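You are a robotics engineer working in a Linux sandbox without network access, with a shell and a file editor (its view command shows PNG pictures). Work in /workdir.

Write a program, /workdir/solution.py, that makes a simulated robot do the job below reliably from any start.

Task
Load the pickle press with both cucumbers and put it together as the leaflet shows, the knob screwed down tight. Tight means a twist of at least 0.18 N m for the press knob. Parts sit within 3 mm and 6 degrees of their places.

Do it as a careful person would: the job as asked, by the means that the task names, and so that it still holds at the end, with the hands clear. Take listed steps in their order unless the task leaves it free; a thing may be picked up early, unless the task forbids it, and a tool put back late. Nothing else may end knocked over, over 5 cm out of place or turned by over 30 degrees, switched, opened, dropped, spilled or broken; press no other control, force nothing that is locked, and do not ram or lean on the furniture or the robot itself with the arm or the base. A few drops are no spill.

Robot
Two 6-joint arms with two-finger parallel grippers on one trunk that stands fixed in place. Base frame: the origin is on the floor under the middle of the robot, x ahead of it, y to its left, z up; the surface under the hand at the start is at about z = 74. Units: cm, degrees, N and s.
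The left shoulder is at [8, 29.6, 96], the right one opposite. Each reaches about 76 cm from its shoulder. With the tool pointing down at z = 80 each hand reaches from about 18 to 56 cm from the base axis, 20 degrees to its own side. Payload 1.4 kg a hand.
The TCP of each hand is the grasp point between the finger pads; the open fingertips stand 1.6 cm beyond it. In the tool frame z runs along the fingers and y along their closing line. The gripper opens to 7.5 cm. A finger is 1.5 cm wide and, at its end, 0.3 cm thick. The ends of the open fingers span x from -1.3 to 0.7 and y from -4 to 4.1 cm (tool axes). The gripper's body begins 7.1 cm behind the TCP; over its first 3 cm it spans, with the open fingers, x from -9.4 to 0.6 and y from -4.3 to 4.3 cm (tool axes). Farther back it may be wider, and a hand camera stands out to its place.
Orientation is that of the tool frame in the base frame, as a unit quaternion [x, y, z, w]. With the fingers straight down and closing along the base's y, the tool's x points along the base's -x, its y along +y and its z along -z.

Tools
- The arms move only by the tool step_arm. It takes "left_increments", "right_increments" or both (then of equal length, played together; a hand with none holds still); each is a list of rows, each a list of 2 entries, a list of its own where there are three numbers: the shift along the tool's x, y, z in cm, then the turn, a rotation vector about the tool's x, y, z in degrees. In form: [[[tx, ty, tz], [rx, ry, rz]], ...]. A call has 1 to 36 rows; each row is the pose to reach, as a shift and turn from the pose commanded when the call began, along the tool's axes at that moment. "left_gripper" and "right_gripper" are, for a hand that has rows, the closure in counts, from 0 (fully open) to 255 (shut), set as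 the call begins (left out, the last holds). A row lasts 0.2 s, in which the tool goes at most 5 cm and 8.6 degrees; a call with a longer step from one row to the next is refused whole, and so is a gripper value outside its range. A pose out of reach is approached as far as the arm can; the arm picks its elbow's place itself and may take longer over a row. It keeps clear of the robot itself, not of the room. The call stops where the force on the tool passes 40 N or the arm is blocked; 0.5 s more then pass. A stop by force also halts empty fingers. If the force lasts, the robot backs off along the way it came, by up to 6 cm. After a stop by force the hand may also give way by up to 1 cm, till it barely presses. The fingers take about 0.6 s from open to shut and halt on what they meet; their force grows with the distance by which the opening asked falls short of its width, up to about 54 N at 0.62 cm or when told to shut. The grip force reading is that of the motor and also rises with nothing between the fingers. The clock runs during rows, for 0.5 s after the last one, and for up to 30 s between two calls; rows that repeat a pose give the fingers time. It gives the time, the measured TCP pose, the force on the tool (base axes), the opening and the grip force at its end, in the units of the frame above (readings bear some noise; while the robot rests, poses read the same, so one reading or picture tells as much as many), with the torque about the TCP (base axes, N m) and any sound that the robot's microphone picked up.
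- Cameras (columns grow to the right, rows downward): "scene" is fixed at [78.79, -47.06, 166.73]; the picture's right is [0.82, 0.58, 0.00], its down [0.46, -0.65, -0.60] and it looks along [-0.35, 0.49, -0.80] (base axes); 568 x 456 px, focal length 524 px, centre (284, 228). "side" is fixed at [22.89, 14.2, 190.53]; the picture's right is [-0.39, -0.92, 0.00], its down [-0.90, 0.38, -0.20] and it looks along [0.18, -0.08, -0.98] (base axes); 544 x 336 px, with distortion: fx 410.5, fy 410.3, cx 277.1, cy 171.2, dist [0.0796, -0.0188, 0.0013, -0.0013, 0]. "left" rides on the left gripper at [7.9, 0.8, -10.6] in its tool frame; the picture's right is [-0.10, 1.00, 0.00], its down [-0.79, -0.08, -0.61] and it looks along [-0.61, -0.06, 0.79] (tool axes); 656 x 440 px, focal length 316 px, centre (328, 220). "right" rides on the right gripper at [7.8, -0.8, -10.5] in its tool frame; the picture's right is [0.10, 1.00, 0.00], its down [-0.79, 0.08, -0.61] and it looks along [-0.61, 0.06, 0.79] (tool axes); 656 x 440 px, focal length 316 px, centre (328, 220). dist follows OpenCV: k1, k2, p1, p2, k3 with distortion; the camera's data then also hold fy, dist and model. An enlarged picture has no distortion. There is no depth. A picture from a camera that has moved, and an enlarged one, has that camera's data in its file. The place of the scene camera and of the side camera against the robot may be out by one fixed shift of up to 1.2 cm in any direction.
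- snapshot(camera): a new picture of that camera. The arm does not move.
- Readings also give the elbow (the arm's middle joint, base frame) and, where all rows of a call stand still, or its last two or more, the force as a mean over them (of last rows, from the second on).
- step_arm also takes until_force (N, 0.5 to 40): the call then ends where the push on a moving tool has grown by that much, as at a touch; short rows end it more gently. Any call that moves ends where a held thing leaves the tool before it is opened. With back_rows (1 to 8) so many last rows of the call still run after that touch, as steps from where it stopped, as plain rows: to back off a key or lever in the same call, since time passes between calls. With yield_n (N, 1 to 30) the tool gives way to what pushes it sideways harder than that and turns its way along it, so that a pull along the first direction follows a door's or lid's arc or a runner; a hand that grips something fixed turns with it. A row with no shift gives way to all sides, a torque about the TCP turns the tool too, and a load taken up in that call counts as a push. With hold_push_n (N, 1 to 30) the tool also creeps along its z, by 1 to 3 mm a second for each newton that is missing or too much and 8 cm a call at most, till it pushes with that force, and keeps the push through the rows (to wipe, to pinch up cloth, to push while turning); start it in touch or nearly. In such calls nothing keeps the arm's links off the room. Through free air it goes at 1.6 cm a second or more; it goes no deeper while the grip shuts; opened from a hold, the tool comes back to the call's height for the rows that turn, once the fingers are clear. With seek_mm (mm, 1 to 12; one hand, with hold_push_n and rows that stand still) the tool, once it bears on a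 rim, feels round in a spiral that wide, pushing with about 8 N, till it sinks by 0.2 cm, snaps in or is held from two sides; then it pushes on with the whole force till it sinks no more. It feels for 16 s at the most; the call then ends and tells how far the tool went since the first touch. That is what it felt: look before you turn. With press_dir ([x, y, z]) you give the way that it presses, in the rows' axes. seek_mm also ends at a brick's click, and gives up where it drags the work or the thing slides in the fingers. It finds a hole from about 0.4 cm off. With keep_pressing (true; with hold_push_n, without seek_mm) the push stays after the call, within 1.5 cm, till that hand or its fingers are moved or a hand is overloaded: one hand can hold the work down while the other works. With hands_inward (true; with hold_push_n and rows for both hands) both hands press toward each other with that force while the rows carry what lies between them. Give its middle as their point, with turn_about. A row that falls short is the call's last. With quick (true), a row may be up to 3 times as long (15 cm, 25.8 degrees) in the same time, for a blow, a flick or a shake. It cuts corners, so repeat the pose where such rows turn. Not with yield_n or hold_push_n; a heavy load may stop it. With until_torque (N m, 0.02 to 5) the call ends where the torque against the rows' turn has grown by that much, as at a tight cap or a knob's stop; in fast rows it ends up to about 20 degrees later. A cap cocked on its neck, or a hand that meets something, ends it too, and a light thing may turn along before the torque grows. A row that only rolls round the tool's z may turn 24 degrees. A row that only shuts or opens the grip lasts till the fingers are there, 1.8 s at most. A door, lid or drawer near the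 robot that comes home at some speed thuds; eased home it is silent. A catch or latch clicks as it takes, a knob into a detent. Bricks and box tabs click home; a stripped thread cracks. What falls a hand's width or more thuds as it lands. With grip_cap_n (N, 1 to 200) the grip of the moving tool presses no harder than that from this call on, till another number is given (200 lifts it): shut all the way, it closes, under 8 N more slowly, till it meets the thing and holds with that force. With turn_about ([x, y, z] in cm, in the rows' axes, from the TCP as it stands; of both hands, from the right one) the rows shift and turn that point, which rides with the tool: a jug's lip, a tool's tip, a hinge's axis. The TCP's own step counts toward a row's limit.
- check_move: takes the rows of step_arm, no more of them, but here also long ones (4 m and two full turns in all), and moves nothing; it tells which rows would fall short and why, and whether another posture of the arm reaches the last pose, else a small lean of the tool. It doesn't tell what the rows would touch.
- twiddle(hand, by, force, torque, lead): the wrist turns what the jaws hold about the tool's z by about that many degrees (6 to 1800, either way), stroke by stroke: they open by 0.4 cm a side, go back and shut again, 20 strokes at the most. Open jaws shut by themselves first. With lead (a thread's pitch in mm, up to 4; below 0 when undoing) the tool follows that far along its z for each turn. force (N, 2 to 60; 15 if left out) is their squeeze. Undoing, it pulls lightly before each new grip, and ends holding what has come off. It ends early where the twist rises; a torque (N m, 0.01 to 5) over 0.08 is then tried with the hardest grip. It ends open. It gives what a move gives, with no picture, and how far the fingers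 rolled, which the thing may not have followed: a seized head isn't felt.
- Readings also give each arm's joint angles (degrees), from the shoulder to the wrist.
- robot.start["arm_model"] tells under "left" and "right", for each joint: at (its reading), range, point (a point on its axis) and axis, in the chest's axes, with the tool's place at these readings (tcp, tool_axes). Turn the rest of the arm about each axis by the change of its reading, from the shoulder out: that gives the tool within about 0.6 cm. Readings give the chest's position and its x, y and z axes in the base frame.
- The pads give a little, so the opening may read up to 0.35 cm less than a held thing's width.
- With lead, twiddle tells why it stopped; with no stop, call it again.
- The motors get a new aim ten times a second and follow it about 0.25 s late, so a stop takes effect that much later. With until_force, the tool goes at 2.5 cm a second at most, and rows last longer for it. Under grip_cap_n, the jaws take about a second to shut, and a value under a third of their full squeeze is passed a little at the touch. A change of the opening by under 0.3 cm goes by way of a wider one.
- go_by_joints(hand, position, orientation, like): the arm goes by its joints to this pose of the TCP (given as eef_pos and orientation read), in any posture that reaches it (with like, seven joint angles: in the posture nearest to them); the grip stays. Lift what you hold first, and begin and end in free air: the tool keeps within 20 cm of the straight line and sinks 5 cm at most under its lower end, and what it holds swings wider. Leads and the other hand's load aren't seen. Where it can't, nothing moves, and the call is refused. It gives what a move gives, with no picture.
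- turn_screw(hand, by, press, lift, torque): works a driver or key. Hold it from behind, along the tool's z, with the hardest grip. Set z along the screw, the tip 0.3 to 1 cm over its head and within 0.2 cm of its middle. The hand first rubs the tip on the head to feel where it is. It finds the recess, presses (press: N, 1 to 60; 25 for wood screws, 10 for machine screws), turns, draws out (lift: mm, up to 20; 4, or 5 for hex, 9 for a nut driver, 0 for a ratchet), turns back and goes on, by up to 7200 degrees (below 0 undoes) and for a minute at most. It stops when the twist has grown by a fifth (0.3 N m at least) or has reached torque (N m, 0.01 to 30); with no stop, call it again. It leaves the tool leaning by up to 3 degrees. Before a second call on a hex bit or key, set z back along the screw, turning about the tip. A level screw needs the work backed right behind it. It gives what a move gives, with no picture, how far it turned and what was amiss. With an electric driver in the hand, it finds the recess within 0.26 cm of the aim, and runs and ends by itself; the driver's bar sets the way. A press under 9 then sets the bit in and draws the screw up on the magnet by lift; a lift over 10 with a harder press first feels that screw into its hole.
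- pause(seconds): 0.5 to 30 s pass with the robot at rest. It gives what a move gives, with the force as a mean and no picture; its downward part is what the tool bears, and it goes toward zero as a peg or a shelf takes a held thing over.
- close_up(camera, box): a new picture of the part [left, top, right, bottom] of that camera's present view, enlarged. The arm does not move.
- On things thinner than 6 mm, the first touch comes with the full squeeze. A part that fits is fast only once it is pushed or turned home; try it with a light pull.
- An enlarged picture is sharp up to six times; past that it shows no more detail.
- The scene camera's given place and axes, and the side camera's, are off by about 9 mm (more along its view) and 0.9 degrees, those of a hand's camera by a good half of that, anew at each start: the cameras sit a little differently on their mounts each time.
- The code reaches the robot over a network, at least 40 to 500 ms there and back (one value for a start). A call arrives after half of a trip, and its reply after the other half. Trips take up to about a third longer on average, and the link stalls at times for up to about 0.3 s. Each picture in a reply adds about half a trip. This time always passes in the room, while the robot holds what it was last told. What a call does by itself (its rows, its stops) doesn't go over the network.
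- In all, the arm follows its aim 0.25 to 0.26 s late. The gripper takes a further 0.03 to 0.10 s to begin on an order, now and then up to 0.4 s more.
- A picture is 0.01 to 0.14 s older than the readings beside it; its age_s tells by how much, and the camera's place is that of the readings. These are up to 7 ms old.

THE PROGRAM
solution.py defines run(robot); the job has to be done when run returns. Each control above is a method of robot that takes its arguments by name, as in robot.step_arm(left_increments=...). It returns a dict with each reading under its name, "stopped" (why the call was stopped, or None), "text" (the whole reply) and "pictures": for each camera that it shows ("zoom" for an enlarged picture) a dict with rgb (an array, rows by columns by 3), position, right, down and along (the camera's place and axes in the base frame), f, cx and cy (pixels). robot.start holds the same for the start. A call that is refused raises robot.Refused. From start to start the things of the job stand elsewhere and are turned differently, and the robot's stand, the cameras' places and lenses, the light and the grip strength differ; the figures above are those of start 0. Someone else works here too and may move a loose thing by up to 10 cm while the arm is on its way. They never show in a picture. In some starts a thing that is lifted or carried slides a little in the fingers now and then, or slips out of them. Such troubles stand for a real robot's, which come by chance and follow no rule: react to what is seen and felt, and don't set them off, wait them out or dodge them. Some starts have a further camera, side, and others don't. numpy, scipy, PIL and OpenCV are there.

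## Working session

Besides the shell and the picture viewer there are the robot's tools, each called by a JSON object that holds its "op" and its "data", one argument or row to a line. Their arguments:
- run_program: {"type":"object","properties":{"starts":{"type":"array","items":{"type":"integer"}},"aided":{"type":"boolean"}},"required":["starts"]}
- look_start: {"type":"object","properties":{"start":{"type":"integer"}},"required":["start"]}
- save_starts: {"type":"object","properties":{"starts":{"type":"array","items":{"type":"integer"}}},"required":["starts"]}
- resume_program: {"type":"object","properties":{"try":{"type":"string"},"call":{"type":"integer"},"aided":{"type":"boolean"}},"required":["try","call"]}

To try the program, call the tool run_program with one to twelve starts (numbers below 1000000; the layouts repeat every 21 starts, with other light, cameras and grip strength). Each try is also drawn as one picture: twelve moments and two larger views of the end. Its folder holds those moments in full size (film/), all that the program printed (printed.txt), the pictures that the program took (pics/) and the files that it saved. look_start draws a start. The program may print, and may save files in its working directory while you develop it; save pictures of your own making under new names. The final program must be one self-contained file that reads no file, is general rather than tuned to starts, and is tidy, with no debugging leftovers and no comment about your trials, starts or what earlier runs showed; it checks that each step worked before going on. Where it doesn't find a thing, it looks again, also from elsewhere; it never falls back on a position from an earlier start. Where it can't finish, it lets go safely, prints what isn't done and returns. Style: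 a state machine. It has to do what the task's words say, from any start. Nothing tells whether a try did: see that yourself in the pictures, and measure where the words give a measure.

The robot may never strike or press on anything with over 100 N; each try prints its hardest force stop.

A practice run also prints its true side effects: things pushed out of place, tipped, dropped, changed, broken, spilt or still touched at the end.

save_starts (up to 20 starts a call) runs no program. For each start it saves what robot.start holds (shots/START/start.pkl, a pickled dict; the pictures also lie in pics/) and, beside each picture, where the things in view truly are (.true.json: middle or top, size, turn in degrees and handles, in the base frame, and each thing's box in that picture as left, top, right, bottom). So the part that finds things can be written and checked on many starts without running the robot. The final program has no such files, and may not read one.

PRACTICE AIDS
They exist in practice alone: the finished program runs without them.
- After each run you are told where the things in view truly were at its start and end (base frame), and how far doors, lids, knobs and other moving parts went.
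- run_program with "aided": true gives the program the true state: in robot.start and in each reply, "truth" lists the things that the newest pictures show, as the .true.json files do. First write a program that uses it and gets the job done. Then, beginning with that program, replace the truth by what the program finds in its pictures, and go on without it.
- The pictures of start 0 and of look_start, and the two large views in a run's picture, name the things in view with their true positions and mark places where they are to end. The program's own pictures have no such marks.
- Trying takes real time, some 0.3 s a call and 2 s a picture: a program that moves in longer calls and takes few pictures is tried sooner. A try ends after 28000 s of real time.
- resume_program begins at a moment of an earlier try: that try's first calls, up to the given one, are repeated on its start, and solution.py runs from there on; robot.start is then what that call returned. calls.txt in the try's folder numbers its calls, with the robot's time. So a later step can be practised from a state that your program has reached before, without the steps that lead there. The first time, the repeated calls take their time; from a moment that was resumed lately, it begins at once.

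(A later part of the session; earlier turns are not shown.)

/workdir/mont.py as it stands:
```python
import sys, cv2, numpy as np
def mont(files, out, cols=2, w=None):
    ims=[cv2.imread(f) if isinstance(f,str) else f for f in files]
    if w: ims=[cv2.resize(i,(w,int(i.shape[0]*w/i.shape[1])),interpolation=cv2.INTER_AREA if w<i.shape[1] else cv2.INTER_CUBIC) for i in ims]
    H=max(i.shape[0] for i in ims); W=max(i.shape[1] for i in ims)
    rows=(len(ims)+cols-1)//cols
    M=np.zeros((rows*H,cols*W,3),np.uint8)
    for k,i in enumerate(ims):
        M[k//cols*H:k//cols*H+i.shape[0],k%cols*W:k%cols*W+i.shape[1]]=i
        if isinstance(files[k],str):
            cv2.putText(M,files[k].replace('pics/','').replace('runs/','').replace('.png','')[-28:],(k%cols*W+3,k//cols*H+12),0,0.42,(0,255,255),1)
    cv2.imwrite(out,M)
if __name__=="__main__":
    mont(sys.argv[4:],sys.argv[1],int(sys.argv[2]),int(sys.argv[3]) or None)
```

View /workdir/tmp/ends043.png

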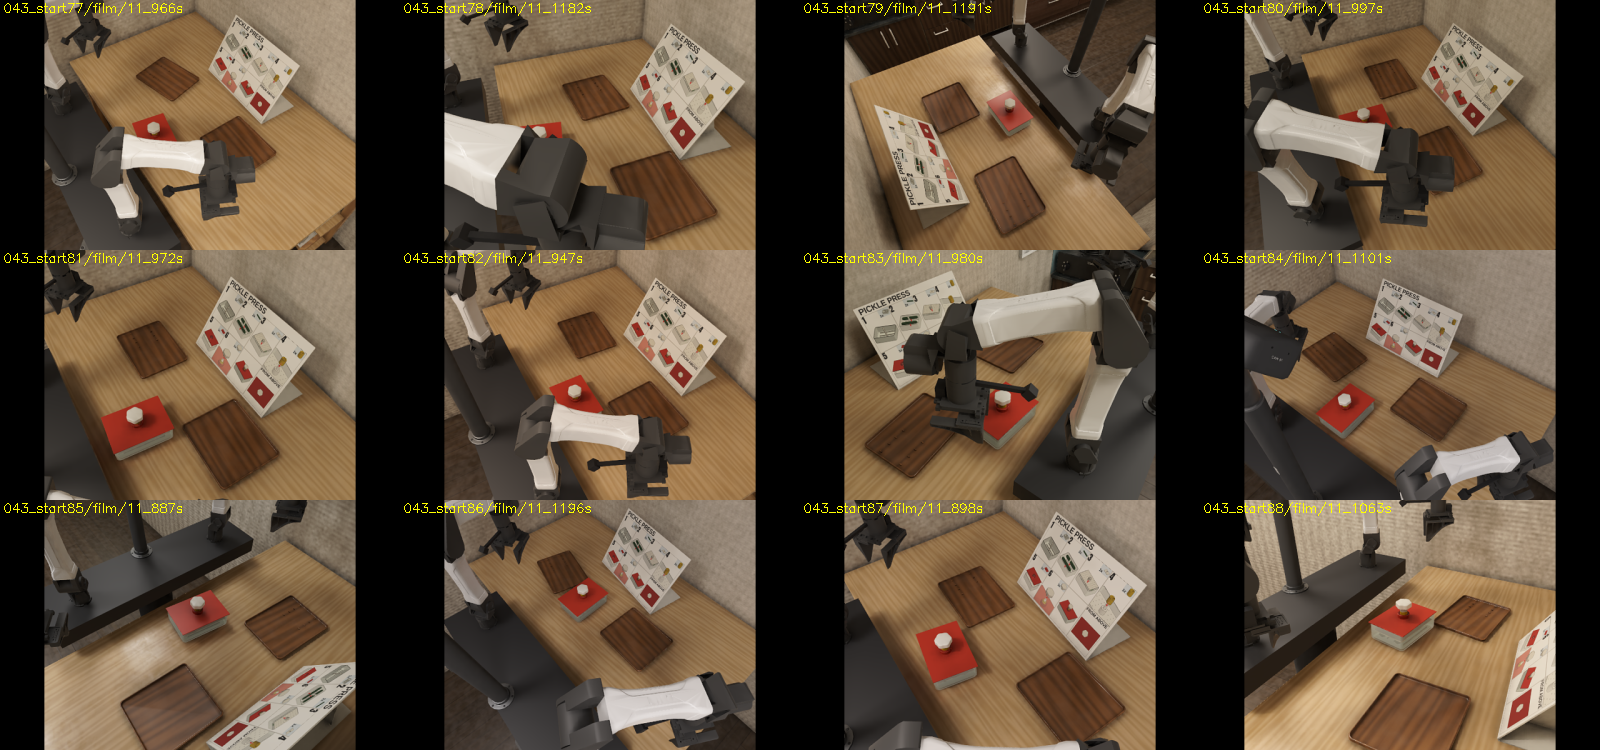

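```bash
cd /workdir && P=runs/043_start84/pics; ./py mont.py tmp/slip84.png 4 380 $P/044_zoom.png $P/047_zoom.png $P/051_zoom.png $P/052_right.png $P/053_zoom.png $P/057_zoom.png $P/062_zoom.png $P/066_zoom.png $P/069_zoom.png $P/073_zoom.png $P/078_zoom.png $P/083_zoom.png; sed -n 32,66p runs/043_start84/calls.txt | tr '\n' ';'
```

```text
32 93.8 s check_move;33 99.7 s step_arm;34 99.9 s close_up;35 100.8 s check_move;36 102.8 s step_arm;37 103.0 s close_up;38 103.9 s check_move;39 107.4 s step_arm;40 107.6 s close_up;41 108.2 s snapshot;42 109.4 s close_up;43 110.2 s check_move;44 113.8 s step_arm;45 114.0 s close_up;46 121.8 s step_arm;47 122.3 s check_move;48 125.8 s step_arm;49 126.1 s close_up;50 127.0 s check_move;51 130.5 s step_arm;52 130.7 s close_up;53 131.7 s check_move;54 134.0 s step_arm;55 134.2 s close_up;56 135.1 s check_move;57 140.1 s step_arm;58 140.3 s close_up;59 146.0 s step_arm;60 146.6 s check_move;61 152.9 s step_arm;62 153.2 s close_up;63 163.9 s step_arm;64 164.8 s step_arm;65 169.4 s step_arm;66 169.7 s close_up;
```

View /workdir/tmp/slip84.png

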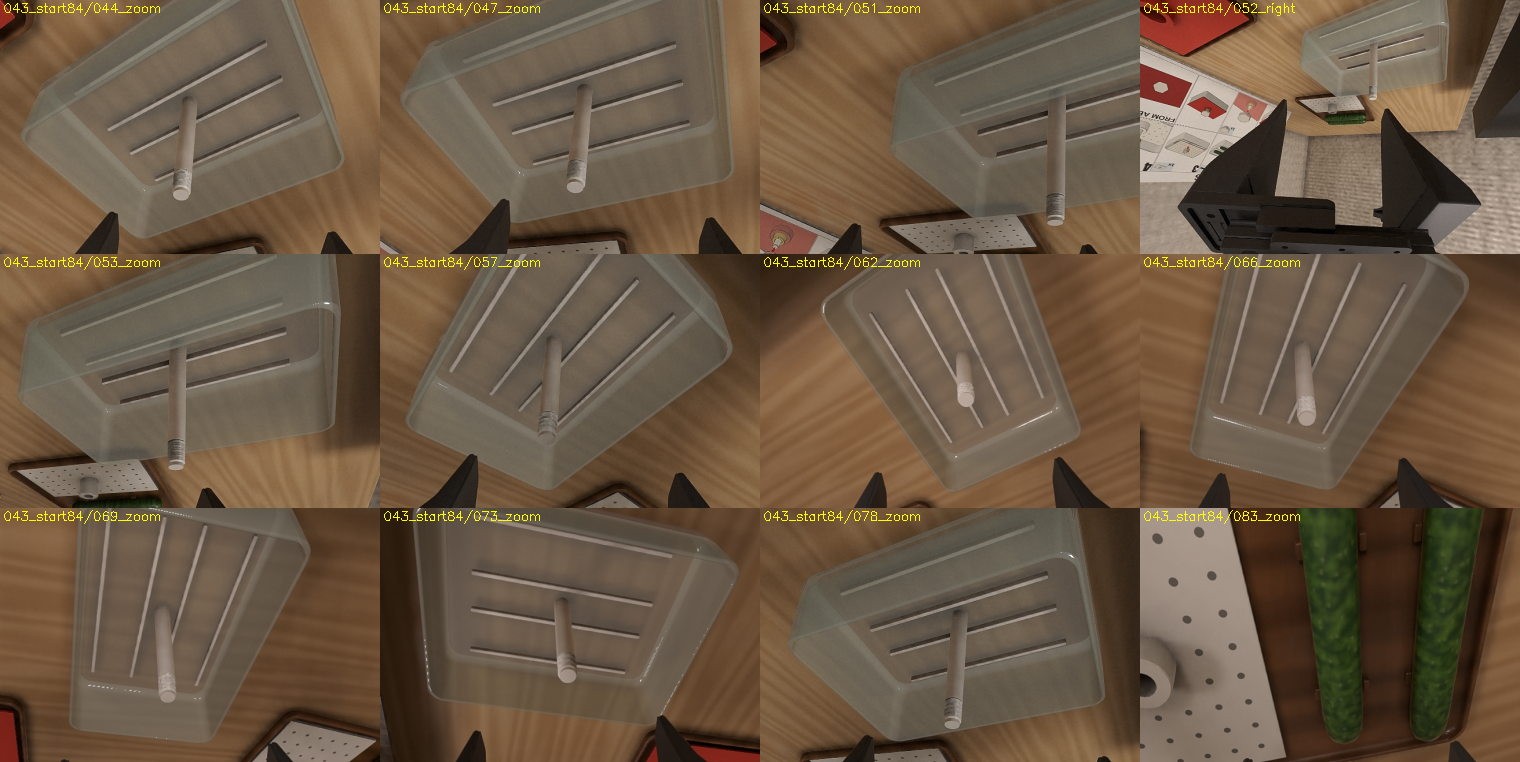

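```bash
cd /workdir && P=runs/043_start84/pics; F=""; for n in 207 209 221 223 226 231 235 237 247 248 252 254 262 264 265 268 272 274 283 284 288 290 306 309 311 318 320 324 328 331 333 336 346 347 350 352 360 362 372 374 382 384; do F="$F $P/${n}_zoom.png"; done; ./py mont.py tmp/slip84b.png 7 260 $F
```

```text
(no output)
```

View /workdir/tmp/slip84b.png

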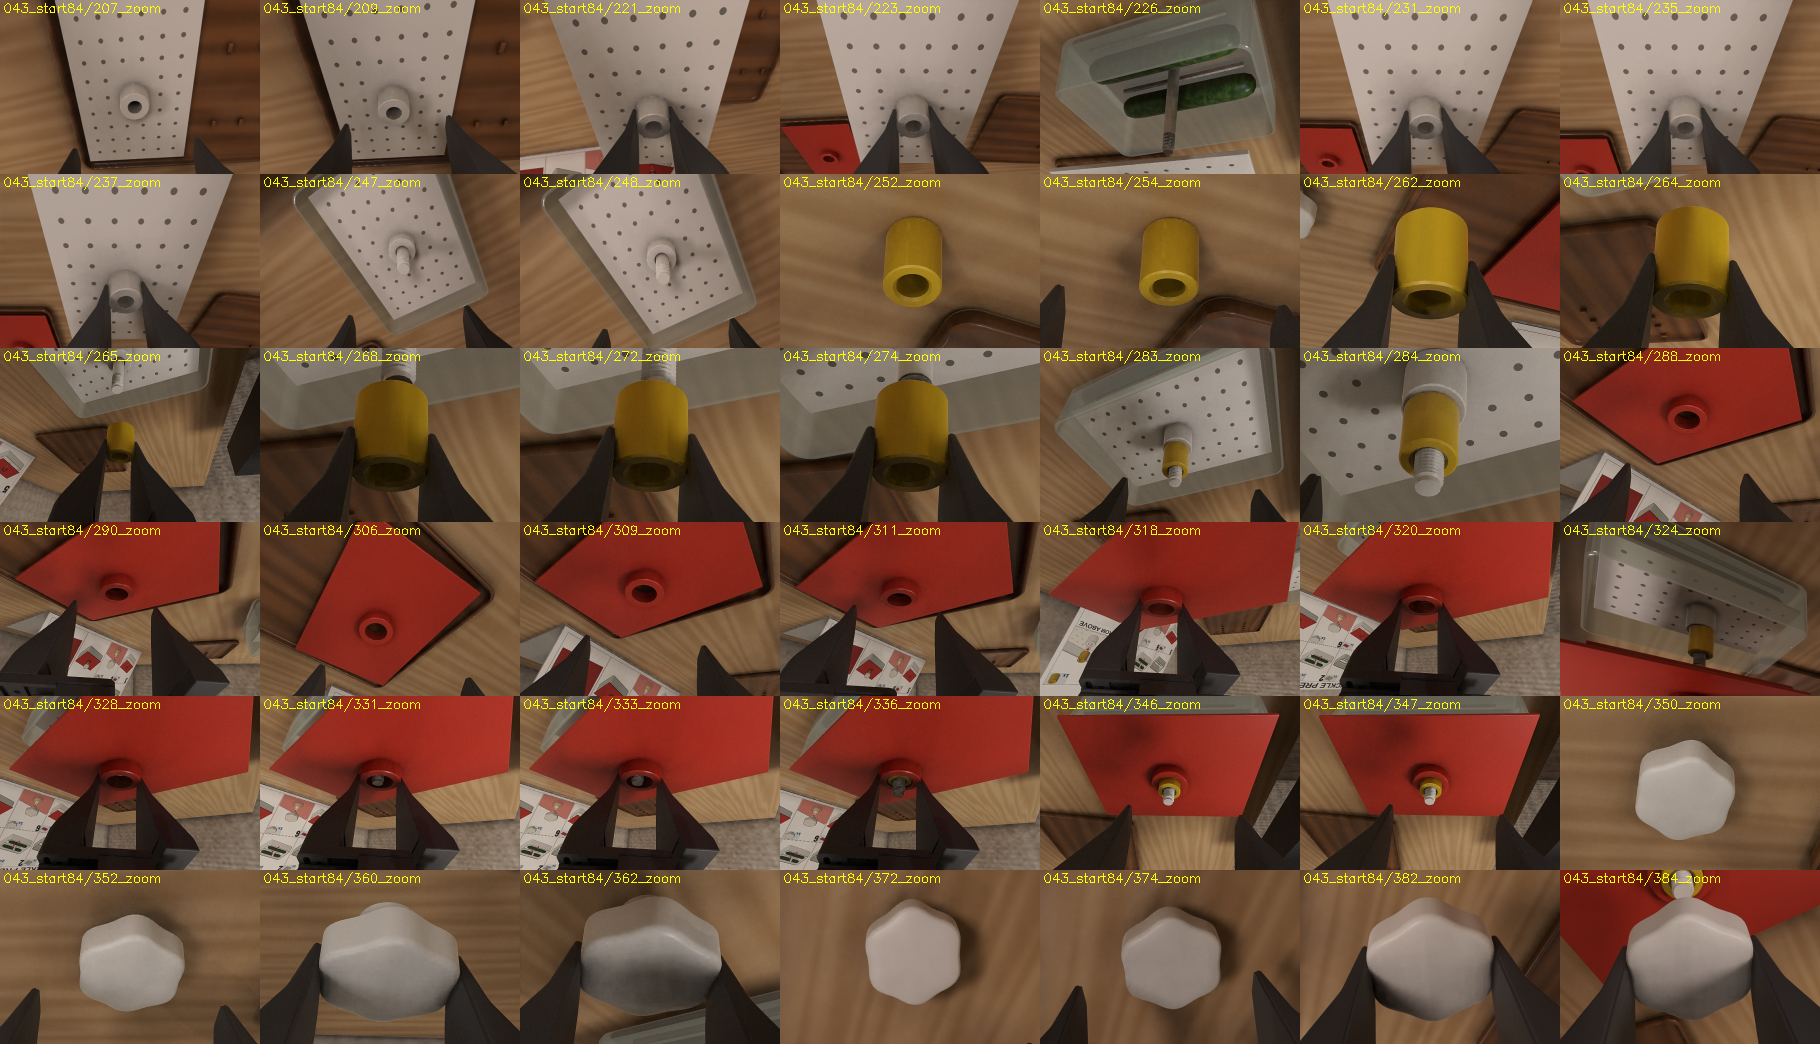

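```bash
cd /workdir && grep -H -v "^done" runs/040_start*/printed.txt runs/043_start*/printed.txt; echo "done lines: $(cat runs/040_start*/printed.txt runs/043_start*/printed.txt | grep -c '^done')"; for d in runs/040_start* runs/043_start*; do cmp -s solution.py $d/solution.py || echo differs $d; done; grep -n -E "truth|open\(|imwrite|pickle\.|np\.load|np\.save" solution.py; grep -n "print(" solution.py
```

```text
runs/040_start73/printed.txt:trouble: it slipped out of the left hand
runs/040_start73/printed.txt:trouble: it slipped out of the left hand
runs/040_start75/printed.txt:trouble: it slipped out of the left hand
runs/043_start77/printed.txt:trouble: the knob is not where it was
runs/043_start84/printed.txt:trouble: it slipped out of the right hand
done lines: 24
1549:def footprint(part, frame, margin=0.0):
1559:            free = free & ~footprint(other, other.frame, 1.5 if other.period < 180 or other.name == "tub" else 0.0)
1562:    return cv2.erode(gaps, footprint(part, middle)[:65, :65].astype(np.uint8), borderValue=0)
1675:                print("trouble:", trouble)
1722:                    self.bare = bare_table(views) | footprint(self.tub, self.tub.frame, 1.2)
1750:            on_table = part.handled and not part.in_tub and self.bare[footprint(part, part.frame)].mean() > 0.7
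1817:                 + sum(0.5 * footprint(self.tub, self.tub.frame, margin) for margin in (4, 6, 8, 10))
1818:                 + 5 * footprint(part, part.frame, 3))
2286:        print("not done: " + "; ".join(undone) if undone else "done: the press is loaded and screwed tight")
```

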